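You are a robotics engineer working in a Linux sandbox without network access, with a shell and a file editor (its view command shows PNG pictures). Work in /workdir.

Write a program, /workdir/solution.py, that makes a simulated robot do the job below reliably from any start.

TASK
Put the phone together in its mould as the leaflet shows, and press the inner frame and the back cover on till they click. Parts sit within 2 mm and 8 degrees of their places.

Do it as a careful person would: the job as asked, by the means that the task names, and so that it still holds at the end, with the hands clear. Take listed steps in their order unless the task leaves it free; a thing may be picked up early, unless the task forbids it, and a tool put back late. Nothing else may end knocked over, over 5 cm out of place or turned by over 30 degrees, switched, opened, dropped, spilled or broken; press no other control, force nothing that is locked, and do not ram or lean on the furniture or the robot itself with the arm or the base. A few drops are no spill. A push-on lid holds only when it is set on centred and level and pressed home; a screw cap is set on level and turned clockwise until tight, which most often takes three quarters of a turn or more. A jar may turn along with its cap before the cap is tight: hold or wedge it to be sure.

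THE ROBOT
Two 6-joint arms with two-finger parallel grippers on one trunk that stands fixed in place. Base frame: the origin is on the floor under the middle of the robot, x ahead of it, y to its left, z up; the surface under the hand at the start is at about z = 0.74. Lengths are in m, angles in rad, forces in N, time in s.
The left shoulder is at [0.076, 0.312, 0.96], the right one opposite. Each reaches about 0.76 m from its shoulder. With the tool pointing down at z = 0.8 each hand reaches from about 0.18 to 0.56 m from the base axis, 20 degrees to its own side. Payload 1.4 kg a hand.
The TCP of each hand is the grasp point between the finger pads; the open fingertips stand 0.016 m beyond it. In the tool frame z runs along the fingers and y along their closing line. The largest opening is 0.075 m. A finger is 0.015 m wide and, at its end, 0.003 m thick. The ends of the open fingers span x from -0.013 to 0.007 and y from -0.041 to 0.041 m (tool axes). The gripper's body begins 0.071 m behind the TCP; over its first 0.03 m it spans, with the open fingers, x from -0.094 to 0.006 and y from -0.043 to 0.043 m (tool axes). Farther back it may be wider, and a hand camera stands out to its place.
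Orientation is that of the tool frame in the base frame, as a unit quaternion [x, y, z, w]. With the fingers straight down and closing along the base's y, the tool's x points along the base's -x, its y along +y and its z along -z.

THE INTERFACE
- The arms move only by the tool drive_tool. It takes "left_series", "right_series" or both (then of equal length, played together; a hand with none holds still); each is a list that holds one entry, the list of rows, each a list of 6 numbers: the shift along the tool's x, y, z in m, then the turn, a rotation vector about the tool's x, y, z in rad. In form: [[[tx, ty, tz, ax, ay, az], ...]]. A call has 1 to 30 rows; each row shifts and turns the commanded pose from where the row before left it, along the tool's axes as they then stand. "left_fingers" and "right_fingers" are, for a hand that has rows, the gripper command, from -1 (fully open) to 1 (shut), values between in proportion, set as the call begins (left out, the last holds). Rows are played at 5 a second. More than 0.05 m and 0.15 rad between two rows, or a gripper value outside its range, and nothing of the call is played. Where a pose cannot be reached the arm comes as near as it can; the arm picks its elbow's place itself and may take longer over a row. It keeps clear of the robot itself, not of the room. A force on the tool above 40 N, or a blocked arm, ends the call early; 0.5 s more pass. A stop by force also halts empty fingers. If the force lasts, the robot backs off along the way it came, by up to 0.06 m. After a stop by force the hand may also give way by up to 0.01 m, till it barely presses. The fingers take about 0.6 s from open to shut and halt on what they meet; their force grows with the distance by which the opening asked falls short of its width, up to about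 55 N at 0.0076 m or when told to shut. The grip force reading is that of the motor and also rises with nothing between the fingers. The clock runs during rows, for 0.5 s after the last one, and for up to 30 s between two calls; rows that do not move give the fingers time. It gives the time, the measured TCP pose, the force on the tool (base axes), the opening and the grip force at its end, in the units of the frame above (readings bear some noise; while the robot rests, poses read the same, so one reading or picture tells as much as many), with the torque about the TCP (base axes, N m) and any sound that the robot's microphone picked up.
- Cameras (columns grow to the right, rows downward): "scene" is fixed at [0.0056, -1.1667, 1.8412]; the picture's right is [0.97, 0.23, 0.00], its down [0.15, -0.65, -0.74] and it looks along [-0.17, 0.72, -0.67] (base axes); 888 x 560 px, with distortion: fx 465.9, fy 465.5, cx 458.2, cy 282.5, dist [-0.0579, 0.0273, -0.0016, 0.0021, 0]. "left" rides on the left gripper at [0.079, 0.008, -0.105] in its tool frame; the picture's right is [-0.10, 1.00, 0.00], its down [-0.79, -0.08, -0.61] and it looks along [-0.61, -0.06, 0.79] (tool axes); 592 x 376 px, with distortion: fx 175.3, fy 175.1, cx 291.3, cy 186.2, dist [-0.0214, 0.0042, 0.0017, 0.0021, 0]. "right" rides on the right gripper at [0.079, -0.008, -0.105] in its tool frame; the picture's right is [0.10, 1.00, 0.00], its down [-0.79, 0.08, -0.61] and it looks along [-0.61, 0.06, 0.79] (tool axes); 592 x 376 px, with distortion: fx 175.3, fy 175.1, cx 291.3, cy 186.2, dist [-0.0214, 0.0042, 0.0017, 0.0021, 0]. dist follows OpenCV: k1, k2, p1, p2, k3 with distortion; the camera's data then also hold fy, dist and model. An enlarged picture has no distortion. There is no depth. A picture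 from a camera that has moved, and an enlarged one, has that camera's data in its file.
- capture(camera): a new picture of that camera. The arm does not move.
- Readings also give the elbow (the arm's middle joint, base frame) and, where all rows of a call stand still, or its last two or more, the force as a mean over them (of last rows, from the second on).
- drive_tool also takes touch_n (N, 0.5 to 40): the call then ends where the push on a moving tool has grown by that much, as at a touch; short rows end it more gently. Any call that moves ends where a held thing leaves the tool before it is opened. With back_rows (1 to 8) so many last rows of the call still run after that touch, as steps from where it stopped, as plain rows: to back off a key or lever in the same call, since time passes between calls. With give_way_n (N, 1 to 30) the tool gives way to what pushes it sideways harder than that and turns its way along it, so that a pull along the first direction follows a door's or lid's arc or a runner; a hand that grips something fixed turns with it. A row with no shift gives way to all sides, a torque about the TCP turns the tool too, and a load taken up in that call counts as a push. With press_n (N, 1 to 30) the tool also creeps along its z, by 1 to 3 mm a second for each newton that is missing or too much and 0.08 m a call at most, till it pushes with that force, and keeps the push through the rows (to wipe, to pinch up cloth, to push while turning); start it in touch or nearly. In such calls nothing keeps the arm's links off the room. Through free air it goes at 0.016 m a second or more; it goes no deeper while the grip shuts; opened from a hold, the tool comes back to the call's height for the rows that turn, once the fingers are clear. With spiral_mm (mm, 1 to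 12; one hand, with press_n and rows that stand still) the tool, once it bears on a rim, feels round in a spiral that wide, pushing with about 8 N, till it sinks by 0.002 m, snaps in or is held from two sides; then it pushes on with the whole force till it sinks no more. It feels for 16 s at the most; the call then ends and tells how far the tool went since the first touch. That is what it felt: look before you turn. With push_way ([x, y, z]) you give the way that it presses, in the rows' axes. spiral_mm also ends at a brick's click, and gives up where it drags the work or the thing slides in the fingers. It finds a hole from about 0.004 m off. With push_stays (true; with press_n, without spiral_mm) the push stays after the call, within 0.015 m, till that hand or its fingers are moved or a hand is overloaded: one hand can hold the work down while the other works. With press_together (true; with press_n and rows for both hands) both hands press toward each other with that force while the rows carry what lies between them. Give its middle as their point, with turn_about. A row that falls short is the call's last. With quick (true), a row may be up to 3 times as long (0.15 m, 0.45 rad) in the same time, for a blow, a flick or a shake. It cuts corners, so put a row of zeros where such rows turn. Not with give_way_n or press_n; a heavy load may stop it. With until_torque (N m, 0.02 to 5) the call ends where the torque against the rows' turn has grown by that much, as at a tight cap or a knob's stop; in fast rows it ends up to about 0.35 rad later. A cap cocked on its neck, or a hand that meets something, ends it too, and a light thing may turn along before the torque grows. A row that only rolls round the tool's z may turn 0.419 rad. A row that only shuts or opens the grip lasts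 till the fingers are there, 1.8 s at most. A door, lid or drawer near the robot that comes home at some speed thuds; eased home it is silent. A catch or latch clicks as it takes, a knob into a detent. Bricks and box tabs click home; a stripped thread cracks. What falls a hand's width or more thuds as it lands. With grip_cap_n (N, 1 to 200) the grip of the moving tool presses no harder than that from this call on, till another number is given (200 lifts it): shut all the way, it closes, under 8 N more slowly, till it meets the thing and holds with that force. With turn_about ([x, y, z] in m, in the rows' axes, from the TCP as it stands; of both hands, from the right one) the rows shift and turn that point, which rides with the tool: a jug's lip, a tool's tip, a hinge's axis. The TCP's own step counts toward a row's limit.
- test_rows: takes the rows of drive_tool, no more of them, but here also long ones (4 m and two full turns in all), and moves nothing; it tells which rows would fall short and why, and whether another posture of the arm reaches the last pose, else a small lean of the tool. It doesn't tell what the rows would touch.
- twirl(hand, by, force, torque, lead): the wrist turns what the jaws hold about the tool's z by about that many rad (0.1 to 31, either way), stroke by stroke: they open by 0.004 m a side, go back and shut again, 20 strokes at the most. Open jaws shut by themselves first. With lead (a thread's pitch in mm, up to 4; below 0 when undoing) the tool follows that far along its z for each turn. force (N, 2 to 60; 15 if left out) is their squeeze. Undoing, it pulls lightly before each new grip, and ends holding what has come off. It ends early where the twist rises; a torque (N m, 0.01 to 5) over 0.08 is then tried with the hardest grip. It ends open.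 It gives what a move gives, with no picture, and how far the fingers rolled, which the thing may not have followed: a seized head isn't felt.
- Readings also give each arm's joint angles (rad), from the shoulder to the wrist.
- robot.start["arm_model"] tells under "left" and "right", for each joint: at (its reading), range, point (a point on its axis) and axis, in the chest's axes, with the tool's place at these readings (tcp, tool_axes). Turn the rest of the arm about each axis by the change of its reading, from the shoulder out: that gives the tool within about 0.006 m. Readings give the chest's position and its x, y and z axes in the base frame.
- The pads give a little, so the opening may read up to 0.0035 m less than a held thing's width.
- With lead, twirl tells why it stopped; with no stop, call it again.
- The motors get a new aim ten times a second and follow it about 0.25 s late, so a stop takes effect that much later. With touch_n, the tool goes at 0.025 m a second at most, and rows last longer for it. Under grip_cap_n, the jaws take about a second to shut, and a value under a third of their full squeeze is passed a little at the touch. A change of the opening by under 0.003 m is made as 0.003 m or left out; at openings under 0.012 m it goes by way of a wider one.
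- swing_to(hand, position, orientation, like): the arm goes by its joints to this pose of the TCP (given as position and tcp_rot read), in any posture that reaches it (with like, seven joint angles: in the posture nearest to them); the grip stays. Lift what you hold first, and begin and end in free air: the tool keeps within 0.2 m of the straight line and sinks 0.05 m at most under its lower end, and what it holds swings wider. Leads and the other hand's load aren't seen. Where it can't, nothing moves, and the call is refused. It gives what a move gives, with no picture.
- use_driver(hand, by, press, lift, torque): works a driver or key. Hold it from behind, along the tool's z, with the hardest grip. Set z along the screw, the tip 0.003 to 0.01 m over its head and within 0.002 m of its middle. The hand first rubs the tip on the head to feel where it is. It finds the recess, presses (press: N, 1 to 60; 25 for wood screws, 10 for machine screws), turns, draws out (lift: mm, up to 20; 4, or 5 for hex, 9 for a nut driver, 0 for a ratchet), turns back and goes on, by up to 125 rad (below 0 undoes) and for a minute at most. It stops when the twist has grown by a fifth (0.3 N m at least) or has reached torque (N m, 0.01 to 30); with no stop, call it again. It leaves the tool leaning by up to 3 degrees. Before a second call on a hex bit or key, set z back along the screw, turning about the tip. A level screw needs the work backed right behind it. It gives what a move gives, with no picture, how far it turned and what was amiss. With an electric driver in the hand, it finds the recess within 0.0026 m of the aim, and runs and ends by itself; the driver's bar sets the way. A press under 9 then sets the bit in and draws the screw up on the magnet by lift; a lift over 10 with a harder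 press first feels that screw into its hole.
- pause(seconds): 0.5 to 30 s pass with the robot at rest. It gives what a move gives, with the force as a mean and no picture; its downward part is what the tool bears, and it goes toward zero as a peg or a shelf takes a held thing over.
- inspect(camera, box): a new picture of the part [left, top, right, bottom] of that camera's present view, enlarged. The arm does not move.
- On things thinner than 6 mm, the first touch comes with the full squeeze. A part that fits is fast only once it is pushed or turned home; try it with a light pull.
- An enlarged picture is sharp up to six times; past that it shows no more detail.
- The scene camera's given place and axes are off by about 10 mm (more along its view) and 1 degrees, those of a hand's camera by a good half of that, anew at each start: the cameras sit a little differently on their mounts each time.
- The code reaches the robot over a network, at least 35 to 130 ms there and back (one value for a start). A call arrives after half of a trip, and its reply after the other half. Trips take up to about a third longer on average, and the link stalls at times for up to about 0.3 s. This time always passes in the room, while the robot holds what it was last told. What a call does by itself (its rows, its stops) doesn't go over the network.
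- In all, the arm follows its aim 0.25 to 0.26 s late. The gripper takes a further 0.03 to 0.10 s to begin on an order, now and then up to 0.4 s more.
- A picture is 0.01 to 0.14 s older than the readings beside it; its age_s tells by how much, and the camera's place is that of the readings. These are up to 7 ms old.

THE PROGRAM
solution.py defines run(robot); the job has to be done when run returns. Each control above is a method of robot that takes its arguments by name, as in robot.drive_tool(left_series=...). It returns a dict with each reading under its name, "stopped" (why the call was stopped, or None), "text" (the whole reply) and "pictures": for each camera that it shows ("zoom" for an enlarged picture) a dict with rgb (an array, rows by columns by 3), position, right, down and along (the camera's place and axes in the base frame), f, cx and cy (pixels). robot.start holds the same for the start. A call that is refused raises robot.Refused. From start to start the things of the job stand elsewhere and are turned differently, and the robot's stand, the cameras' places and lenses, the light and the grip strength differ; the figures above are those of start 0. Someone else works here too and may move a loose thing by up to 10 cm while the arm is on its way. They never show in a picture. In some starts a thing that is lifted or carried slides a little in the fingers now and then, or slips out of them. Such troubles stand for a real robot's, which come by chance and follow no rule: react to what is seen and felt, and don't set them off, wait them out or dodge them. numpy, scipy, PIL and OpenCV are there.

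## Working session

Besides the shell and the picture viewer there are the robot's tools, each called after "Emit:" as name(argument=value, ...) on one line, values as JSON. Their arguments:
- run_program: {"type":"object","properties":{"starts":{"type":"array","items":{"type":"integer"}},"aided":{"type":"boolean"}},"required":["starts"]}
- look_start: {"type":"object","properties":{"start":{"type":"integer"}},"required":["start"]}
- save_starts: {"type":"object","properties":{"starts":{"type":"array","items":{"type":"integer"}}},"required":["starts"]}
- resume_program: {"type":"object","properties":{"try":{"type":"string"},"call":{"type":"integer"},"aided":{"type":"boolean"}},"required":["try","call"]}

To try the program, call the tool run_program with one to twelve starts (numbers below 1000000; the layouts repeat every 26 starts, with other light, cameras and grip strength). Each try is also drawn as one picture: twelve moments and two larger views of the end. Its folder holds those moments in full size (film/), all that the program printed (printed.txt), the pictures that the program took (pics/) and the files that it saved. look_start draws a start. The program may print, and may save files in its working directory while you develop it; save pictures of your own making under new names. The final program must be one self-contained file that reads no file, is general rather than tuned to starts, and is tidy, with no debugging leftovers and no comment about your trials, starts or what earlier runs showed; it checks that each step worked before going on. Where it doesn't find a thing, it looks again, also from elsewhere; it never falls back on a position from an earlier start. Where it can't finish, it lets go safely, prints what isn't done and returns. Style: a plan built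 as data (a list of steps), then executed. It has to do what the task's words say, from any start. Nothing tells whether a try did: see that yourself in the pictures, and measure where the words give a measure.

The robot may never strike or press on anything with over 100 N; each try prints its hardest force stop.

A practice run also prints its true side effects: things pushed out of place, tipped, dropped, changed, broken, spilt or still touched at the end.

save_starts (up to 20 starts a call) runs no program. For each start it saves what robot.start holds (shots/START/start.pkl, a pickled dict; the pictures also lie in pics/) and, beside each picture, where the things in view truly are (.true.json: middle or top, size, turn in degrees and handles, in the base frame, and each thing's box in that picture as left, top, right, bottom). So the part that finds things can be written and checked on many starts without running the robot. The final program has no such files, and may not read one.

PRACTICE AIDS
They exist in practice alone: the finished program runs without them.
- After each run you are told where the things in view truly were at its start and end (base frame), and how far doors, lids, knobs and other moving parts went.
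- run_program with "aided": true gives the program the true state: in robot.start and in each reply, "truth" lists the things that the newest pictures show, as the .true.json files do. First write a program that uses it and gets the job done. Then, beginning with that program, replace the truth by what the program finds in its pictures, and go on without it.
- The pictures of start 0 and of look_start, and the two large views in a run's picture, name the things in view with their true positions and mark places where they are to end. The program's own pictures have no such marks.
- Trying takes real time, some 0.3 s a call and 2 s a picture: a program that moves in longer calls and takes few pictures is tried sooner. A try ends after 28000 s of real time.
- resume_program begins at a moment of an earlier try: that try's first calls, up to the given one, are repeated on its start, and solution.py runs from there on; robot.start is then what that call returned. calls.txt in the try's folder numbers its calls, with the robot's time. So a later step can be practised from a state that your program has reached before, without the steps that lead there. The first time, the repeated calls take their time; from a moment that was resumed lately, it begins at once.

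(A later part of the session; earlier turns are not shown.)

```bash
cd /workdir && ls && wc -l src/*.py && cat src/00_head.py src/40_arm.py
```

```text
dev
exp
pics
runs
shots
solution.py
src
src_v1
start0
   73 src/00_head.py
  360 src/10_edges.py
  196 src/20_models.py
  142 src/30_kin.py
  200 src/40_arm.py
  345 src/50_bench.py
  324 src/60_job.py
  317 src/90_dev.py
 1957 total
"""Puts the phone together in its mould, in the order of the leaflet.

The arms' readings are too coarse for pockets with 0.3 mm of play, so every pose that matters is
measured by fitting edge models of the mould, the parts and the fingers to hand camera pictures.
Lengths are in mm and angles in rad. The work frame has x along the mat and z up; its origin is
over the mat's middle, level with the top of the mould's plate.
"""
import functools
import itertools
from dataclasses import dataclass, replace

import cv2
import numpy as np
from scipy.ndimage import gaussian_filter1d
from scipy.spatial import ConvexHull
from scipy.spatial.transform import Rotation

DEG = np.pi / 180
DICE = np.random.default_rng(0)


# ---------------------------------------------------------------- poses as 4 x 4 matrices

def pose(shift=(0, 0, 0), turn=(0, 0, 0)):
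    T = np.eye(4)
    T[:3, :3] = cv2.Rodrigues(np.array(turn, float))[0]
    T[:3, 3] = shift
    return T


def flat(x, y, z, yaw=0.0):
    return pose((x, y, z), (0, 0, yaw))


def from_axes(axes, origin):
    u, _, vt = np.linalg.svd(np.array(axes, float).T)
    T = np.eye(4)
    T[:3, :3], T[:3, 3] = u @ vt, origin
    return T


def inv(T):
    S = np.eye(4)
    S[:3, :3] = T[:3, :3].T
    S[:3, 3] = -T[:3, :3].T @ T[:3, 3]
    return S


def carry(T, points):
    return np.asarray(points, float) @ T[:3, :3].T + T[:3, 3]


def twist(T):
    """The shift and the rotation vector of a pose."""
    return np.r_[T[:3, 3], Rotation.from_matrix(T[:3, :3]).as_rotvec()]


def yaw_of(T):
    return np.arctan2(T[1, 0], T[0, 0])


def wrap(angle, period=2 * np.pi):
    return (angle + period / 2) % period - period / 2


def unit(v):
    return v / np.maximum(np.linalg.norm(v, axis=-1, keepdims=True), 1e-9)


def about(T, point, turn):
    """The pose T, turned by a rotation vector about a point."""
    return pose(point) @ pose(turn=turn) @ pose(-np.asarray(point, float)) @ T


# ---------------------------------------------------------------- one arm with its camera

class Trouble(Exception):
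    """A step has not gone as it should; the text tells how."""


class Arm:
    """Moves by joint angles. A joint sticks till its aim leads it by its slack, and comes to rest a little by chance."""
    STIFFNESS = np.array([80, 80, 80, 10, 10, 10]) * 1000.0    # N mm / rad
    SLACK = np.array([0.33, 1.0, 0.44, 0.56, 0.56, 0.38]) * DEG
    ROW = np.array([1000, 1000, 1000, 1, 1, 1])
    SQUEEZE = (6, 25)

    def __init__(self, robot, side, work):
        self.robot, self.side = robot, side
        self.chain = Chain(robot.start, side)
        self.errors = Errors(self.chain, work)
        self.mount, self.lens = camera_mount(side), robot.start["pictures"][side]
        self.clicks, self.sighted = 0, False
        self.read(robot.start)
        self.take_aim()

    # -- readings

    def read(self, reply):
        """Takes the joint angles that agree best with the rounded readings of the angles and the pose."""
        angles = np.array(reply[self.side + "_joint angles"])[Chain.JOINTS]
        T, slopes = self.chain.with_slopes(angles)
        turn = Rotation.from_quat(reply[self.side + "_tcp_rot"]) * Rotation.from_matrix(T[:3, :3].T)
        miss = np.r_[1000 * np.array(reply[self.side + "_position"]) - T[:3, 3], turn.as_rotvec(), np.zeros(6)]
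        noise = np.repeat([0.1, 0.0007, 0.0006], [3, 3, 6])
        self.q = angles + np.linalg.lstsq(np.r_[slopes, np.eye(6)] / noise[:, None], miss / noise, rcond=None)[0]
        self.opening = 1000 * reply[self.side + "_grip_width"]
        self.clicks += any(word in str(reply.get("heard")) for word in ("snap", "click"))

    @property
    def tool(self):
        return self.errors.tool(self.q)

    @property
    def tip(self):
        return carry(self.tool, (0, 0, TIP))

    def room(self, T):
        return self.chain.room(self.errors.posture(T))

    def strain(self, T):
        """How awkward a pose is: the straighter the elbow, the less sure is the hand."""
        q = self.errors.posture(T)
        room = self.chain.room(q)
        return np.inf if room < 0.03 else 3 / (q[2] - 0.2) + 10 * max(0.15 - room, 0)

    def within_reach(self, T):
        """The pose T, leaning outward about the fingertips as far as it takes to be in reach."""
        tip = carry(T, (0, 0, TIP))
        out = tip - carry(inv(self.errors.frame()), self.chain.points[0])
        axis = unit(np.cross(out, (0, 0, 1)))
        leaning = (about(T, tip, axis * tilt) for tilt in np.arange(0, 40, 1.5) * DEG)
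        return next((S for S in leaning if self.room(S) > 0), T)

    # -- moving

    def take_aim(self):
        """Sets the commanded pose afresh, to where the arm is; rows only add to it."""
        self.command = T = self.chain.forward(self.q)
        self.bias, self.bias_doubt = np.zeros(6), 2.0
        self.read(self.robot.swing_to(hand=self.side, position=(T[:3, 3] / 1000).tolist(),
                                      orientation=Rotation.from_matrix(T[:3, :3]).as_quat().tolist(),
                                      like=np.insert(self.q, 2, 0).tolist()))

    def play(self, rows, **options):
        for first in range(0, len(rows), 30):
            reply = self.robot.drive_tool(**{self.side + "_series": [rows[first:first + 30]]}, **options)
            self.read(reply)
            if reply["stopped"]:
                self.take_aim()
                raise Trouble(f"the {self.side} arm was stopped: {reply['stopped']}")

    def drive(self, aims):
        """Plays aims for the joints. The rows are rounded as the robot rounds them, so that they add up exactly."""
        rows = []
        for aim in aims:
            target = self.chain.forward(aim)
            whole = twist(inv(self.command) @ target)
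            for left in range(int(max(np.linalg.norm(whole[:3]) / 45, np.linalg.norm(whole[3:]) / 0.14)) + 1, 0, -1):
                row = (twist(inv(self.command) @ target) / left / self.ROW).round(4)
                self.command = self.command @ pose(*(row * self.ROW).reshape(2, 3))
                rows.append(row.tolist())
        self.play(rows)

    def follow(self, postures, free=True):
        """Leads the joints through postures and leaves their aims in the middle of their slack.
        A move that ends in free air also tells what bias the aims need."""
        here, lead, aims = self.q, np.zeros(6), []
        for q in postures:
            last, lead = lead, np.where(np.abs(q - here) > 1e-5, np.sign(q - here) * self.SLACK, lead)
            aims += [here + lead] * bool((last != lead).any() and np.abs(q - here).max() < 2 * DEG) + [q + lead]
            here = q
        self.bias_doubt += 0.02 + 2 * np.abs(here - self.q).max()
        self.drive(np.array(aims + [here + lead, here]) + self.bias)
        if free and np.abs(here - self.q).max() > 3 * DEG:
            self.take_aim()
        elif free:
            self.bias_doubt /= 1 + self.bias_doubt
            self.bias = np.clip(self.bias + self.bias_doubt * (here - self.q), -1.5 * DEG, 1.5 * DEG)

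    def posture(self, T):
        q = self.errors.posture(T)
        if self.chain.room(q) < -0.1:
            raise Trouble(f"the {self.side} arm cannot reach {T[:3, 3].round()}")
        return q

    def path(self, start, goal, step, arch=0.0):
        """Postures from one to another, with the tool's height changing evenly, but for an arch over the way."""
        ends = [self.chain.forward(q) for q in (start, goal)]
        change = twist(inv(ends[0]) @ ends[1])
        count = int(max(np.linalg.norm(change[:3]) / step, np.abs(goal - start).max() / 0.11)) + 1
        postures, arch = [], min(arch * np.linalg.norm(change[:3]), 20)
        for share in np.arange(1, count) / count:
            q = start + share * (goal - start)
            T = self.chain.forward(q)
            T[2, 3] = ends[0][2, 3] + share * (ends[1][2, 3] - ends[0][2, 3]) + arch * np.sqrt(np.sin(np.pi * share))
            level = self.chain.solve(T, q)
            postures.append(q if level is None else level)
        return postures + [goal]

    def go(self, *poses, step=25.0, arch=0.0, free=True):
        """Moves the tool through poses in the work frame."""
        postures = [self.q]
        for T in poses:
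            postures += self.path(postures[-1], self.posture(T), step, arch)
        last = postures[-1] - postures[-2]
        ease = [postures[-1] - share * last for share in (0.4, 0.12)] if step > 8 else []
        self.follow(postures[1:-1] + ease + postures[-1:], free)

    def hop(self, T):
        """Comes down on a pose from 8 mm above it, with every joint sliding, always the same way."""
        goal, way = self.posture(T), np.array([0, 0, -0.7, 0, 0.6, 0.5]) * DEG
        slopes = self.chain.with_slopes(goal)[1][:3]
        way[[0, 1, 3]] = np.linalg.solve(slopes[:, [0, 1, 3]], (0, 0, 8) - slopes @ way)
        self.follow([(self.q + goal + way) / 2] + [goal + share * way for share in (1, 1, 0.75, 0.5, 0.25, 0)])

    def push(self, point, forces):
        """From a touch, bears on a point with one force (work frame) after the other till it clicks, and eases off."""
        start, clicks, frame = self.q, self.clicks, self.errors.frame()
        T, slopes = self.chain.with_slopes(start + self.errors.offsets(start, self.errors.x))
        lever, last = carry(frame, point) - T[:3, 3], start
        for force in np.array(forces) @ frame[:3, :3].T:
            aim = start + slopes.T @ np.r_[force, np.cross(lever, force)] / self.STIFFNESS
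            self.drive(np.r_[np.linspace(last, aim, 5)[1:], [aim, aim]] + self.bias)
            last = aim
            if self.clicks > clicks:
                break
        self.drive(np.linspace(last, start, 6)[1:] + self.bias)

    def fingers(self, opening):
        if abs(opening - self.opening) > 0.5:
            self.play([[0] * 6], **{self.side + "_fingers": 1 - 2 * opening / WIDEST}, grip_cap_n=200)

    def grip(self):
        """Shuts the fingers gently, then firmly."""
        for force in self.SQUEEZE:
            self.play([[0] * 6], **{self.side + "_fingers": 1}, grip_cap_n=force)

    # -- looking

    def picture(self, points, margin=4):
        """An enlarged picture of points in the camera's frame, as far as they are in view."""
        height, width = self.lens["rgb"].shape[:2]
        size = np.array([width, height])
        uv = (self.lens["cx"], self.lens["cy"]) + self.lens["f"] * points[:, :2] / points[:, 2:].clip(1)
        low, high = (uv.min(0) - margin).clip(0, size), (uv.max(0) + margin).clip(0, size)
        half = size / 2 * np.clip(((high - low) / size).max(), 1 / 6, 1)
        middle = ((low + high) / 2).clip(half, size - half)
        box = np.rint(np.r_[middle - half, middle + half]).astype(int).tolist()
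        return Picture(self.robot.inspect(camera=self.side, box=box)["pictures"]["zoom"])

    def in_view(self, points):
        """Which points in the camera's frame the picture shows."""
        height, width = self.lens["rgb"].shape[:2]
        return (np.abs(points[:, :2]) * self.lens["f"] < points[:, 2:] * (width / 2, height / 2)).all(1)

    @property
    def solids(self):
        return placed(hand_solids(self.opening), inv(self.mount))

    def calibrate(self):
        """Finds how the camera sits from where it sees the fingers."""
        found = Fit(inv(camera_mount(self.side)), doubt=covariance([5, 5, 5, 0.008, 0.008, 0.008]))
        for opening in (WIDEST, 36):
            self.fingers(opening)
            model, prior = finger_edges(self.opening), found
            sight = Sight([self.picture(carry(prior.T, model.corners[:, 0]), 20 if opening > 50 else 4)], np.eye(4), [])
            found = sight.seek(model, prior.T, prior.doubt, 1.5)
            if found.share < 0.6:
                return False
        self.mount = inv(found.T)
        return True
```

```bash
cd /workdir && cat src/60_job.py
```

```text
# ---------------------------------------------------------------- handling the parts

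@dataclass
class Grip:
    """In a part's frame: spot, level between the fingertips with y across the jaws, and the tool's pose there."""
    spot: np.ndarray
    tool: np.ndarray
    width: float
    depth: float
    cost: float
    arm: Arm = None


def leaning(pitch, roll=0.0, width=0.0):
    """A tool pose over the origin that leans forward and aside, with the higher fingertip level with it."""
    return (pose((8 * np.sin(pitch), 0, FRONT * np.sin(pitch) - width / 2 * abs(np.sin(roll))), (roll, 0, 0))
            @ pose(turn=(0, -pitch, 0)) @ pose((0, 0, TIP)) @ DOWN)


def lean_cost(degrees):
    return 0.06 * degrees + 0.004 * degrees ** 2


def grips(part):
    """All ways of taking a part, each with how awkward it is."""
    for (rank, (x, y, *size, low, top)), quarter in itertools.product(enumerate(part.holds), range(4)):
        length, width = size[quarter % 2], size[1 - quarter % 2]
        if width > WIDEST - 4.5 or rank and quarter % 2 == 0:
            continue
        for pitch, roll in itertools.product(range(0, 37, 3), (0, -2, 2, -4, 4) if width > 50 else (0,)):
            lean = leaning(pitch * DEG, roll * DEG, width)
            for share in np.linspace(-0.4, 0.4, 9):
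                spot = flat(x, y, low, quarter * np.pi / 2) @ pose((share * length, 0, 0))
                cost = lean_cost(pitch) + 0.5 * abs(roll) + 6 * abs(share) + (width > 69) + 4 * rank
                yield Grip(spot, spot @ lean, width, top - low, cost)


class Hands(Bench):
    """Carries out the steps. Each goes on from wherever an earlier attempt at it has left things."""
    SPARE = 4.0    # the least by which the fingers open wider than a part that they go for

    # -- choosing a grip

    def lying(self, part):
        """The pose of a loose part, without a tilt that is too slight to be sure of."""
        T = self.poses[part]
        return levelled(T, T[2, 3]) if lies_flat(part, T) else T

    def lift_at_part(self, part, grip, spare, solids):
        points = finger_points(grip.width, min(grip.width + spare, WIDEST))
        return lift_over(carry(self.lying(part) @ grip.tool, points), solids, 0.5, 0.35)

    def lift_at_seat(self, part, tool, width, spare, solids):
        """How far above its seat the fingers can open round a part. tool: their pose in the part's frame."""
        points = finger_points(width, min(width + spare, WIDEST))
        return max(lift_over(carry(self.seat(part) @ tool, points), solids, 0.6, 0.6), part.hover)

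    def choose_grip(self, part):
        options, solids = [], self.obstacles(part)
        for grip in grips(part):
            lift = self.lift_at_part(part, grip, self.SPARE, solids)
            if grip.depth - lift > 0.7:
                grip.spot, grip.tool = raised(grip.spot, lift), raised(grip.tool, lift)
                grip.cost += 4 * lift + self.lift_at_seat(part, grip.tool, grip.width, 2.5, solids)
                options.append(grip)
        best = Grip(None, None, 0, 0, np.inf)
        for grip, arm in itertools.product(sorted(options, key=lambda grip: grip.cost), self.arms):
            cost = grip.cost + 0.3 * (arm is not self.active)
            for T, weight in ((self.lying(part), 0.6), (self.seat(part), 1)):
                if cost + 2 < best.cost:
                    cost += weight * arm.strain(raised(T @ grip.tool, 12))
                else:
                    cost = np.inf
            if cost < best.cost:
                best = replace(grip, cost=cost, arm=arm)
        if not best.arm:
            self.loose.remove(part)
            raise Trouble(f"there is no way to take the {part.name}")
        return best

    # -- taking and putting

    def home_in(self, aim, points, tolerance, look):
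        """Hops till a look bears out that points lie within tolerance of where they belong. aim() gives
        the pose that is wanted for their frame, and how that frame rides with the tool."""
        arm = self.active

        def miss():
            goal, riding = aim()
            return (np.abs(carry(inv(goal) @ arm.tool @ riding, points) - points) / tolerance).max()

        def wanted(height):
            goal, riding = aim()
            return raised(goal, height) @ inv(riding)
        arm.go(wanted(8), step=7)
        arm.hop(wanted(4))
        look()
        for count in range(48):
            arm.hop(wanted(0))
            limit = 1 + count / 70
            if miss() < limit or count % 10 == 9:
                look()
                if miss() < 1.25 * limit:
                    return
        raise Trouble("the hand did not come to rest where it should")

    def pick(self, part):
        grip, solids = self.choose_grip(part), self.obstacles(part)
        arm, tips = self.use(grip.arm), inv(grip.tool) @ grip.spot
        self.travel(at_transit(self.lying(part) @ grip.tool))
        spare = next((s for s in (20, 14, 10, 7) if self.lift_at_part(part, grip, s + 3, solids) < 0.1), self.SPARE)
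        arm.fingers(min(grip.width + spare, WIDEST))
        self.look(target=part, reach=5)
        self.home_in(lambda: (self.lying(part) @ grip.spot, tips), area(-3, 3, -grip.width / 2, grip.width / 2, 0, 2),
                     (1.1 + grip.width / 50, 0.8 + grip.width / 100, 0.5), lambda: self.look(target=part))
        T = self.lying(part)
        self.loose.remove(part)
        arm.grip()
        if abs(arm.opening + 1 - grip.width) > 1.5:
            raise Trouble(f"the fingers did not shut on the {part.name}")
        self.suppose(part, T, 1, *((0.05, 0.01) if lies_flat(part, T) else (0.5, 0.08)), 0.04)
        sight = self.look(target=part)
        self.held, self.grip, self.in_hand = part, grip, inv(arm.tool) @ self.poses[part]
        self.held_view = self.view_of_held(sight).T

    def view_of_held(self, sight):
        """How the held part seems to have slid and turned about the fingertips."""
        tips = pose((0, 0, TIP))
        model, T = self.held.marks.moved(inv(tips) @ self.in_hand), self.active.tool @ tips
        found = sight.seek(model, T, [1.2, 0.05, 1.2, 0.002, 0.03, 0.002], 0.8)
        return replace(found, T=inv(T) @ found.T)

    def see_held(self):
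        """Takes bearings, and keeps track of the part in the fingers."""
        tips = pose((0, 0, TIP))
        sight = self.look(carry(self.active.tool @ self.in_hand, self.held.box(4)))
        found = self.view_of_held(sight)
        if found.share < 0.45 or not self.holding():
            raise Trouble(f"the {self.held.name} has slipped")
        change = found.T @ inv(self.held_view)
        doubt = 2 * found.doubt + covariance([0.1, 0.1, 0.1, 0.005, 0.005, 0.005])
        if twist(change) @ np.linalg.solve(doubt, twist(change)) > 16:
            self.in_hand = tips @ change @ inv(tips) @ self.in_hand
            self.held_view = self.view_of_held(sight).T

    def holding(self):
        return abs(self.active.opening + 1 - self.grip.width) < 2

    def place(self, part):
        arm, width = self.active, self.grip.width
        self.travel(at_transit(self.seat(part) @ inv(self.in_hand)))
        self.see_held()

        def lift(spare=2.5):
            return self.lift_at_seat(part, inv(self.in_hand), width, spare, self.obstacles(part))
        self.home_in(lambda: (raised(self.seat(part), lift() + 0.3), self.in_hand), part.box()[:4],
                     (0.8, 0.8, 1.3) if part.proud else (0.45, 0.45, 1.0), self.see_held)
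        self.let_go(next((spare for spare in (8, 5) if lift(spare + 2) <= lift()), 2))
        self.fitted.add(part)
        for arm in self.arms:
            arm.clicks = 0

    def let_go(self, spare):
        self.poses[self.held], self.held = self.active.tool @ self.in_hand, None
        self.active.fingers(min(np.ceil(self.grip.width + spare), WIDEST))

    def put_back(self):
        """Sets the held part down where it was taken."""
        arm, tool = self.active, self.poses[self.held] @ inv(self.in_hand)
        self.travel(at_transit(tool))
        arm.go(raised(tool, 6), step=7)
        arm.hop(raised(tool, 1))
        self.let_go(8)

    # -- seeing parts home

    def offset(self, part):
        """Measures a part in the mould: its pose relative to its seat."""
        self.suppose(part, raised(self.seat(part), part.proud), 1, 1,
                     min(2 / min(part.size[:2]), 0.15), min(1 / max(part.size), 0.06))
        T = self.examine(part, 3)
        return inv(self.seat(part)) @ T

    def bear_on(self, part, point, opening, forces, least_pitch):
        """Sets the fingertips on a point in the frame of a part's seat, and pushes with forces given in that frame."""
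        options, guides = [], placed(GUIDES, self.mould)
        for arm, quarter, pitch in itertools.product(self.arms, range(0, 4, 2 if opening else 1), range(least_pitch, 34, 3)):
            tool = flat(*point, quarter * np.pi / 2) @ pose((FRONT - 8 * np.sin(pitch * DEG), 0, 0)) @ leaning(pitch * DEG)
            T = self.seat(part) @ tool
            cost = lean_cost(pitch) + arm.strain(raised(T, 12)) + 0.3 * (arm is not self.active)
            options.append((cost + 5 * lift_over(carry(T, finger_points(opening, opening)), guides, 0.8, 0.5), arm, tool))
        _, arm, tool = min(options, key=lambda option: option[0])
        self.use(arm)
        self.travel(at_transit(self.seat(part) @ tool))
        arm.fingers(opening)
        self.look()
        touch = inv(tool) @ pose(point)
        self.home_in(lambda: (self.seat(part) @ pose(np.add(point, (0, 0, 1.5))), touch),
                     area(0, 0, -opening / 2, opening / 2, 0, 2), (1, 0.8, 1.5), self.look)
        arm.go(raised(self.seat(part) @ tool, -1), step=1.5, free=False)
        arm.push(carry(self.seat(part), point), np.array(forces) @ self.mould[:3, :3].T)
        self.rise(arm, TRANSIT)

    def coax(self, part, offset):
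        """With the shut fingers on its top, slides a part that rests on a rib toward its seat."""
        way = -unit(offset[:2, 3])
        self.bear_on(part, carry(offset, part.top), 0, [(0, 0, -5), (*(4.5 * way), -6), (0, 0, -7)], 9)

    def secure(self, part):
        """Makes sure that a part that was let go over its place lies in it."""
        for attempt in range(3):
            offset, corners = self.offset(part), part.box()[:4]
            moved = carry(offset, corners) - corners - (0, 0, part.proud)
            aside, above = np.abs(moved[:, :2]).max(), moved[:, 2].max()
            if max(aside, above) < 1.1 + 0.2 * attempt + 0.4 * bool(part.proud):
                return
            if aside > 5 or attempt == 2:
                break
            self.coax(part, offset)
        self.fitted.remove(part)
        self.loose.add(part)
        raise Trouble(f"the {part.name} does not lie in its place")

    # -- the steps

    def lay(self, part):
        self.find_mould()
        if part not in self.known_parts() and part is not self.held:
            self.find(part)
            if np.abs(carry(inv(self.seat(part)) @ self.poses[part], part.box()) - part.box()).max() < 4:
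                self.loose.remove(part)
                self.fitted.add(part)
        if part in self.loose:
            self.pick(part)
        if part is self.held:
            self.place(part)
        self.secure(part)

    def check(self, *parts):
        """Looks once more at parts that lie in the mould, and sees to those that no longer seem to be in place."""
        self.find_mould()
        middle = self.mould[:3, 3]
        self.travel(self.viewpoint(self.use(self.nearest_arm(middle)), middle, 60))
        self.active.fingers(WIDEST)
        sight = self.look(*[carry(self.mould, area(x - 27, x + 27, -32, 32, RIB_TOP, 2)) for x in (-48, 0, 50)])
        for part in parts:
            found = sight.seek(part.marks, self.seat(part), [0.8, 0.8, 0.05, 0.005, 0.005, 0.02 if part.symmetry else 1e-4], 0.8)
            if part not in self.fitted or found.share < 0.55 or np.abs((found.T - self.seat(part))[:2, 3]).max() > 1.2:
                self.lay(part)

    def press(self, part, opening):
        """Presses a part on in its middle, with the fingers so far apart."""
        self.find_mould()
        if not any(arm.clicks for arm in self.arms):
            self.bear_on(part, (0, 0, part.size[2] + part.proud), opening, [(0, 0, -force) for force in (16, 24, 30, 34, 37)], 0)
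        if not any(arm.clicks for arm in self.arms):
            raise Trouble(f"the {part.name} has not clicked")

    def recover(self, attempt):
        """Gets the active hand clear after trouble. It keeps a part that is still in its grip, but not for long."""
        arm = self.active
        if not arm or not arm.sighted:
            return
        if self.held and not self.holding():
            self.let_go(self.SPARE)
        if not self.held and arm.tip[2] < TRANSIT - 3 and arm.opening > 3:
            arm.fingers(min(arm.opening + 4, WIDEST))
        self.rise(arm, TRANSIT)
        if self.held and attempt % 3 == 2:
            self.put_back()
            self.rise(arm, TRANSIT)


# ---------------------------------------------------------------- the job

@dataclass
class Step:
    text: str
    action: object
    arguments: tuple = ()


PLAN = [
    Step("find the mould and the parts", Hands.take_stock),
    *[Step(f"lay the {part.name} in", Hands.lay, (part,)) for part in INNER_PARTS],
    Step("check the inner parts", Hands.check, tuple(INNER_PARTS)),
    Step("lay the inner frame on", Hands.lay, (FRAME,)),
    Step("press the inner frame on", Hands.press, (FRAME, 63.5)),
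    Step("lay the back cover on", Hands.lay, (COVER,)),
    Step("press the back cover on", Hands.press, (COVER, 0)),
]
ATTEMPTS = 9


def succeeds(robot, action, *arguments):
    try:
        action(*arguments)
    except (Trouble, robot.Refused, np.linalg.LinAlgError) as trouble:
        print("Trouble:", trouble)
        return False
    return True


def carry_out(robot, hands, step):
    for attempt in range(ATTEMPTS):
        if succeeds(robot, step.action, hands, *step.arguments):
            return True
        succeeds(robot, hands.recover, attempt)
    return False


def run(robot):
    hands, left = Hands(robot), list(PLAN)
    for arm in hands.arms:
        hands.active = arm
        succeeds(robot, hands.park)
    while left and carry_out(robot, hands, left[0]):
        left.pop(0)
    if hands.held and not succeeds(robot, hands.put_back):
        succeeds(robot, hands.let_go, 8)
    succeeds(robot, hands.park)
    print("Not done: " + "; ".join(step.text for step in left) if left else "The phone is put together.")
```

```bash
cd /workdir && cat src/50_bench.py
```

```text
# ---------------------------------------------------------------- the bench as the cameras see it

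TRANSIT = 21.0    # the height at which the fingertips pass over everything on the mat


def raised(T, height):
    return pose((0, 0, height)) @ T


def at_transit(tool):
    return raised(tool, TRANSIT - carry(tool, (0, 0, TIP))[2])


def levelled(T, z):
    return flat(*T[:2, 3], z, yaw_of(T))


def lies_flat(part, T):
    return np.abs(T[2, :2]) @ part.size[:2] < 1.5


class Bench:
    """Keeps track of the arms, the mould and the parts."""
    SPOTS = [[(0, 0), (-140, 0), (140, 0)], [(-190, -90), (0, -90), (190, -90)], [(190, 90), (0, 90), (-190, 90)]]

    def __init__(self, robot):
        self.robot, self.belief = robot, Belief()
        self.poses = self.belief.poses
        self.belief.put("mat", np.eye(4), np.zeros(6))
        self.mats = self.find_mats()
        self.arms = [Arm(robot, side, self.mats[0]) for side in ("right", "left")]
        self.active, self.mould_known, self.was_low = None, False, False
        self.loose, self.fitted, self.stands = set(), set(), {}
        # The part in the active hand, how it was taken, its pose in the tool's frame, and how it then looked.
        self.held = self.grip = self.in_hand = self.held_view = None

    @property
    def mould(self):
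        return self.poses["mould"]

    def seat(self, part):
        return self.mould @ part.seat

    def over_mould(self, point, margin=0.0):
        return self.mould_known and (np.abs(carry(inv(self.mould), point)[:2]) < (75 + margin, 34 + margin)).all()

    def known_parts(self):
        return {part: self.seat(part) if part in self.fitted else self.poses[part]
                for part in PARTS if part in self.fitted | self.loose}

    def part_solids(self, without=None):
        return [part.solid @ inv(T) for part, T in self.known_parts().items() if part is not without]

    def obstacles(self, without=None):
        return GROUND + list(self.stands.values()) + placed(WALLS + GUIDES, self.mould) + self.part_solids(without)

    # -- taking bearings

    def find_mats(self):
        """Rough work frames from the first pictures, the likeliest first."""
        found = []
        for name, data in self.robot.start["pictures"].items():
            eye = from_axes([data["right"], data["down"], data["along"]], 1000 * np.array(data["position"]))
            solids = [] if name == "scene" else placed(hand_solids(WIDEST), inv(camera_mount(name)))
            found.append(Sight([Picture(data)], inv(eye), solids).locate(
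                MAT_EDGE, MAT_PAINT, np.array([450.0, 0]), 420, 740 - TABLE, np.arange(-np.pi, 0, 3 * DEG), 0.08)[0])
        return [f.T for f in sorted(found, key=lambda f: -f.share)]

    def acquire(self, arm):
        """Finds the mat with this arm's camera, and how that camera sits."""
        known, calibrated = [other.errors.frame() for other in self.arms if other.sighted], False
        for point, frame in itertools.product(((0, 0), (70, -40), (-70, -40), (0, 60)), known + self.mats):
            arm.errors = Errors(arm.chain, frame)
            arm.go(self.viewpoint(arm, point, 150))
            calibrated = calibrated or arm.calibrate()
            arm.fingers(WIDEST)
            eye = inv(arm.tool @ arm.mount)
            sight = Sight([arm.picture(carry(eye, area(-330, 330, -220, 220, MAT)))], eye, arm.solids)
            rough = sight.locate(MAT_EDGE, MAT_PAINT, np.zeros(2), 150, 0, np.arange(-20, 21) * DEG, 0.12)[0].T
            starts = [rough @ pose((x, y, 0)) for x in range(-70, 71, 35) for y in (-35, 0, 35)] + [np.eye(4)]
            found = max((sight.fit(MAT_EDGE, T, [30, 30, 10, 0.04, 0.04, 0.1], narrowing(25, 0.8), grain=0.5)
                         for T in starts), key=lambda f: f.count)
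            if calibrated and found.share > 0.85 and found.count > 150:
                arm.errors, arm.sighted = Errors(arm.chain, levelled(frame @ found.T, frame[2, 3])), True
                self.belief.reset(arm, Errors.DOUBT)
                self.belief.expect(arm, "mat")
                self.belief.learn(arm, "mat", arm.mount @ eye @ found.T, found.doubt)
                return
        raise Trouble("the mat was not found")

    def blinds(self):
        """What hides things from the active camera, in its frame."""
        arm = self.active
        return arm.solids + (placed([hull(self.held.box(0.8))], inv(arm.mount) @ self.in_hand) if self.held else [])

    def shown(self, thing, model, camera=None):
        """What the active camera, where it is or at another pose, would see of a thing's edges."""
        arm, T = self.active, self.poses[thing]
        camera = arm.tool @ arm.mount if camera is None else camera
        eye = camera[:3, 3]
        points = carry(T, model.seen_from(carry(inv(T), eye)))
        guides = placed(GUIDES, self.mould) if self.mould_known else []
        seen = carry(inv(camera), points)
        return model[arm.in_view(seen) & ~hidden(seen, np.zeros(3), self.blinds())
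                     & ~hidden(points, eye, guides, -0.3) & ~hidden(points, eye, self.part_solids(thing), 0.7)]

    def observe(self, sight, thing, model, reach, grain=0.1, share=0.6, shift=0.0):
        """Corrects the belief and the sight by a thing that shows where it is due, or a shift from there, if it does."""
        if len(model.cues) < 12:
            return False
        arm, T = self.active, self.poses[thing]
        doubt = self.belief.expect(arm, thing)
        if shift:
            found = sight.seek(model, T, doubt, reach, grain, shift)
        else:
            found = sight.fit(model, T, doubt, narrowing(reach), grain=grain)
        if found.share < share or found.count < 12:
            return False
        self.belief.learn(arm, thing, arm.mount @ sight.T @ found.T, found.doubt)
        sight.T = inv(arm.tool @ arm.mount)
        return True

    def sight(self, points, details):
        """Pictures of some points together, and of further sets of points enlarged."""
        arm = self.active
        if len(points) < 25:
            raise Trouble("the camera has nothing to take its bearings from")
        eye = inv(arm.tool @ arm.mount)
        return Sight([arm.picture(carry(eye, p), 6) for p in (points, *details)], eye, self.blinds())

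    def bearings_by_mould(self, details):
        model = self.shown("mould", MOULD + CHASSIS)
        sight = self.sight(carry(self.mould, model.corners[:, 0]), details)
        if not self.observe(sight, "mould", model, 1, share=0.5, shift=2):
            self.mould_known = False
            raise Trouble("the mould is not where it was")
        self.observe(sight, "mat", self.shown("mat", MAT_EDGE), 1, 0.5, 0.7)
        return sight

    def bearings_by_mat(self, details, target):
        """Fits all that lies on the mat as one, and then each thing by itself."""
        marks = [("mat", MAT_EDGE, 0.5)] + [("mould", MOULD, 0.25)] * self.mould_known
        marks += [(part, part.edges.thinned(20 + int(sum(part.size) / 2)), 0.35) for part in PARTS if part in self.loose]
        whole = join(self.shown(thing, model).moved(self.poses[thing]) for thing, model, _ in marks)
        sight = self.sight(whole.corners[:, 0], details)
        if not self.observe(sight, "mat", whole, 2, 0.6, 0.45, shift=1):
            raise Trouble("the mat was not made out")
        for thing, model, grain in marks + [("mat", RULER, 0.25)]:
            if thing in self.loose:
                self.belief.blur(thing, (0.1, 0.1, 0, 0, 0, 0.002))
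            if thing is not target:
                self.observe(sight, thing, self.shown(thing, model), 1.2, grain, 0.65)
        return sight

    def look(self, *details, target=None, reach=3.0):
        """Takes the active hand's bearings, and those of a part that lies within reach of its pose."""
        arm = self.active
        self.belief.blur(arm, arm.errors.drift(arm.q))
        middle = self.poses[target][:3, 3] if target else arm.tip
        by_mould = self.over_mould(middle, 17) and arm.tip[2] < 80
        if target:
            details = [carry(self.poses[target], target.box(reach + 2))]
        if self.mould_known:
            low = by_mould and arm.tip[2] < TRANSIT - 6
            self.belief.blur("mould", np.array([1, 1, 0, 0, 0, 0.007]) * (0.3 if low or self.was_low else 0.05))
            self.was_low = low
        sight = self.bearings_by_mould(details) if by_mould else self.bearings_by_mat(details, target)
        if target:
            model = self.shown(target, target.marks if self.over_mould(middle) else target.edges)
            if not self.observe(sight, target, model, 1, 0.15, 0.75, reach / 3):
                self.belief.blur(target, (2, 2, 0, 0, 0, 0.06 if target.symmetry else 0))
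                if not self.observe(sight, target, model, 1, 0.15, 0.55, reach / 3):
                    self.loose.discard(target)
                    self.fitted.discard(target)
                    raise Trouble(f"the {target.name} is not where it was")
        sight.solids = arm.solids
        return sight

    def suppose(self, part, T, shift, height, tilt, turn):
        """Starts afresh on a part's pose, with these doubts."""
        self.belief.put(part, T, [shift, shift, height, tilt, tilt, turn if part.symmetry else 0])

    # -- getting about

    def use(self, arm):
        if arm is not self.active:
            self.park()
            self.active = arm
        if not arm.sighted:
            self.acquire(arm)
        return arm

    def park(self):
        arm, self.active = self.active, None
        if arm:
            if arm.sighted:
                self.rise(arm, 70)
            rest = arm.chain.solve(pose((250, np.sign(arm.chain.points[0, 1]) * 440, 970)) @ DOWN)
            arm.follow(arm.path(arm.q, rest, 40))

    def rise(self, arm, height):
        """Straight up, till the fingertips are at least at this height."""
        if arm.tip[2] < height - 3:
            first = [raised(arm.tool, k) for k in (1.5, 4, 8) if arm.tip[2] + k < min(height - 2, 18)]
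            arm.go(*map(arm.within_reach, first + [raised(arm.tool, height - arm.tip[2])]), step=15)

    def travel(self, goal):
        """Up, across and down to a tool pose."""
        arm = self.active
        tip = carry(goal, (0, 0, TIP))
        if np.linalg.norm(tip[:2] - arm.tip[:2]) > 6 or np.linalg.norm(twist(inv(goal) @ arm.tool)[3:]) > 0.1:
            self.rise(arm, TRANSIT)
            arm.go(arm.within_reach(raised(goal, max(TRANSIT - tip[2], 0))), arch=0.2)
            if tip[2] >= TRANSIT - 3:
                return
        arm.go(goal, step=7)

    def viewpoint(self, arm, point, height):
        """A tool pose with the fingertips at about this height from which the camera has a clear view of a point."""
        axis = carry(inv(arm.errors.frame()), arm.chain.points[0])[:2]
        out = np.array(point[:2]) - axis
        distance = np.clip(np.linalg.norm(out) - 0.38 * (height + 121) + 79, 200, 420)
        tilt = max(np.arctan2(np.linalg.norm(out) - distance + 79, height + 121) - 21 * DEG, 0)
        above = flat(*(axis + unit(out) * distance), height + TIP, np.arctan2(out[1], out[0]))
        return arm.within_reach(above @ pose(turn=(0, -0.8 * tilt, 0)) @ DOWN)

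    def nearest_arm(self, point):
        frame = next((arm.errors.frame() for arm in self.arms if arm.sighted), self.mats[0])
        return min(self.arms, key=lambda arm: np.linalg.norm((carry(frame, (*point[:2], 0)) - arm.chain.points[0])[:2])
                   - 40 * (arm is self.active))

    # -- finding things

    def survey(self, x, y):
        """A sight of the bench round a point, with that point. It also finds the mould, if that is wanted and there."""
        arm = self.active if self.held else self.use(self.nearest_arm((x, y)))
        self.travel(self.viewpoint(arm, (x, y), 150))
        if not self.held:
            arm.fingers(WIDEST)
        sight = self.look(*[area(x, x + 115 * a, y, y + 125 * b, PEDESTAL, 2) for a, b in CORNERS])
        if not self.mould_known:
            self.spot_mould(sight, np.array([x, y], float))
        return sight, np.array([x, y], float)

    def spot_mould(self, sight, middle):
        fits, doubt = [], [10, 10, 1, 0.005, 0.005, 0.1]
        rough = sight.locate(PLATE, PLATE_PAINT, middle, 170, 0, np.arange(-np.pi / 2, np.pi / 2, 2 * DEG), 0.3)[0].T
        for T in (rough, rough @ flat(0, 0, 0, np.pi)):
            T = sight.fit(MOULD, T, doubt, narrowing(5, 0.8)).T
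            fits.append(sight.fit(MOULD + CHASSIS, T, doubt, (0.7, 0.5, 0.4)))
        if "mould" in self.poses:
            best = max(fits, key=lambda f: np.cos(yaw_of(f.T) - yaw_of(self.mould)))
        else:
            best = max(fits, key=lambda f: f.count)
        if best.count > 150:
            self.belief.put("mould", levelled(best.T, 0), [3, 3, 0, 0, 0, 0.02])
            self.mould_known = self.observe(sight, "mould", self.shown("mould", MOULD), 2, 0.2, shift=1)

    def find_mould(self):
        for spot in ((0, 0), (-90, -30), (90, -30), (0, 70), (0, -90)):
            if not self.mould_known:
                self.survey(*spot)
        if not self.mould_known:
            raise Trouble("the mould was not found")

    def candidates(self, part, surveys, turn, height):
        """Where the part may lie, the likeliest first. Its turn and height may be off from those on its stand by so much."""
        model, found = part.edges, []
        scale = np.clip(30 / model.radius, 0.5, 1.8)
        step, turn = 1.5 / scale / model.radius, min(turn, np.pi / part.symmetry) if part.symmetry else 0
        yaws = yaw_of(self.mould) + np.arange(-turn, turn + step / 2, step)
        paint = part.paint + [(BLUE, ring(part.size[0] + 7, part.size[1] + 7, 0))]
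        for (sight, middle), corner in itertools.product(surveys, CORNERS):
            found += [(sight, f) for f in sight.locate(model, paint, middle + 60 * np.array(corner), 62, PEDESTAL, yaws, scale)]
        others = [T[:2, 3] for other, T in self.known_parts().items() if other is not part]
        found = [(sight, f) for sight, f in found if all(np.linalg.norm(f.T[:2, 3] - other) > 5 for other in others)]
        fits = []
        for sight, rough in sorted(found, key=lambda pair: -pair[1].share)[:8]:
            ray = rough.T[:3, :3].T @ unit(sight.eye - rough.T[:3, 3])
            along = np.r_[ray * height / ray[2], 0, 0, 0]
            doubt = covariance([1.2, 1.2, 0.1, 0.005, 0.005, 0.05 if part.symmetry else 1e-4]) + np.outer(along, along)
            fine = sight.seek(model, rough.T, doubt, 1)
            if all(np.linalg.norm(fine.T[:2, 3] - f.T[:2, 3]) > 3 for f in fits):
                fits.append(Fit(fine.T, (rough.share + fine.share) / 2))
        return sorted(fits, key=lambda f: -f.share)

    def take_stock(self):
        """Finds the mould, and the parts that lie on their stands."""
        surveys = [self.survey(*spot) for spot in self.SPOTS[0]]
        self.find_mould()
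        for part in sorted(PARTS, key=lambda part: -np.prod(part.size)):
            found = self.candidates(part, surveys, 12 * DEG, 0.3)
            if found and found[0].share > 0.6:
                self.suppose(part, levelled(found[0].T, PEDESTAL), 1, 0, 0, 0.03)
                self.stands[part] = block(0, 0, *np.multiply(part.size[:2], 0.75), MAT - PEDESTAL, 0) @ inv(self.poses[part])
                self.loose.add(part)

    def find(self, part):
        """Looks for a part that may lie anyhow: first round where it was last, then all over the mat."""
        last, barren = [[self.poses[part][:2, 3]]] if part in self.poses else [], []
        for spots in last + self.SPOTS:
            surveys = [self.survey(*spot) for spot in spots]
            self.find_mould()
            for found in self.candidates(part, surveys, np.pi, 6)[:2]:
                if found.share > 0.45 and all(np.linalg.norm(found.T[:2, 3] - spot) > 4 for spot in barren):
                    barren.append(found.T[:2, 3])
                    if self.confirm(part, found.T):
                        return
        raise Trouble(f"the {part.name} was not found")

    def confirm(self, part, T):
        """Whether a close look bears out that the part lies near T; if so, it is taken to lie where it was seen."""
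        self.suppose(part, T, 2.5, 5, 0.08, 0.05)
        try:
            T = self.examine(part, 4)
        except Trouble:
            return False
        level = min((TABLE, MAT, PEDESTAL, 0), key=lambda z: abs(z - T[2, 3]))
        if abs(level - T[2, 3]) < 1.4 and lies_flat(part, T):
            self.suppose(part, levelled(T, level), 1, 0, 0, 0.02)
        self.loose.add(part)
        return True

    def examine(self, part, reach):
        """Measures a part from two sides."""
        middle = self.poses[part][:3, 3]
        if not self.active or np.linalg.norm(self.active.tip[:2] - middle[:2]) > max(part.size) / 2 + 8:
            self.travel(self.viewpoint(self.use(self.nearest_arm(middle)), middle, TRANSIT + 10))
        arm = self.active
        self.rise(arm, TRANSIT)
        arm.fingers(WIDEST)
        first = unit(self.look(target=part, reach=reach).eye - middle)

        def worth(T):
            camera = T @ arm.mount
            count = len(self.shown(part, part.marks.thinned(30), camera).cues)
            bearings = len(self.shown("mould", MOULD, camera).cues) if self.over_mould(middle) else 1
            ray = unit(camera[:3, 3] - middle)
            return count * bearings * ray[2] * min(np.linalg.norm(ray - first), 0.45) * (arm.room(T) > 0.1)
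        ways = [(70 * np.cos(a), 70 * np.sin(a), 0) for a in np.arange(0, 360, 30) * DEG]
        self.travel(max((pose(way) @ arm.tool for way in ways), key=worth))
        self.look(target=part, reach=reach / 2)
        return self.poses[part]
```

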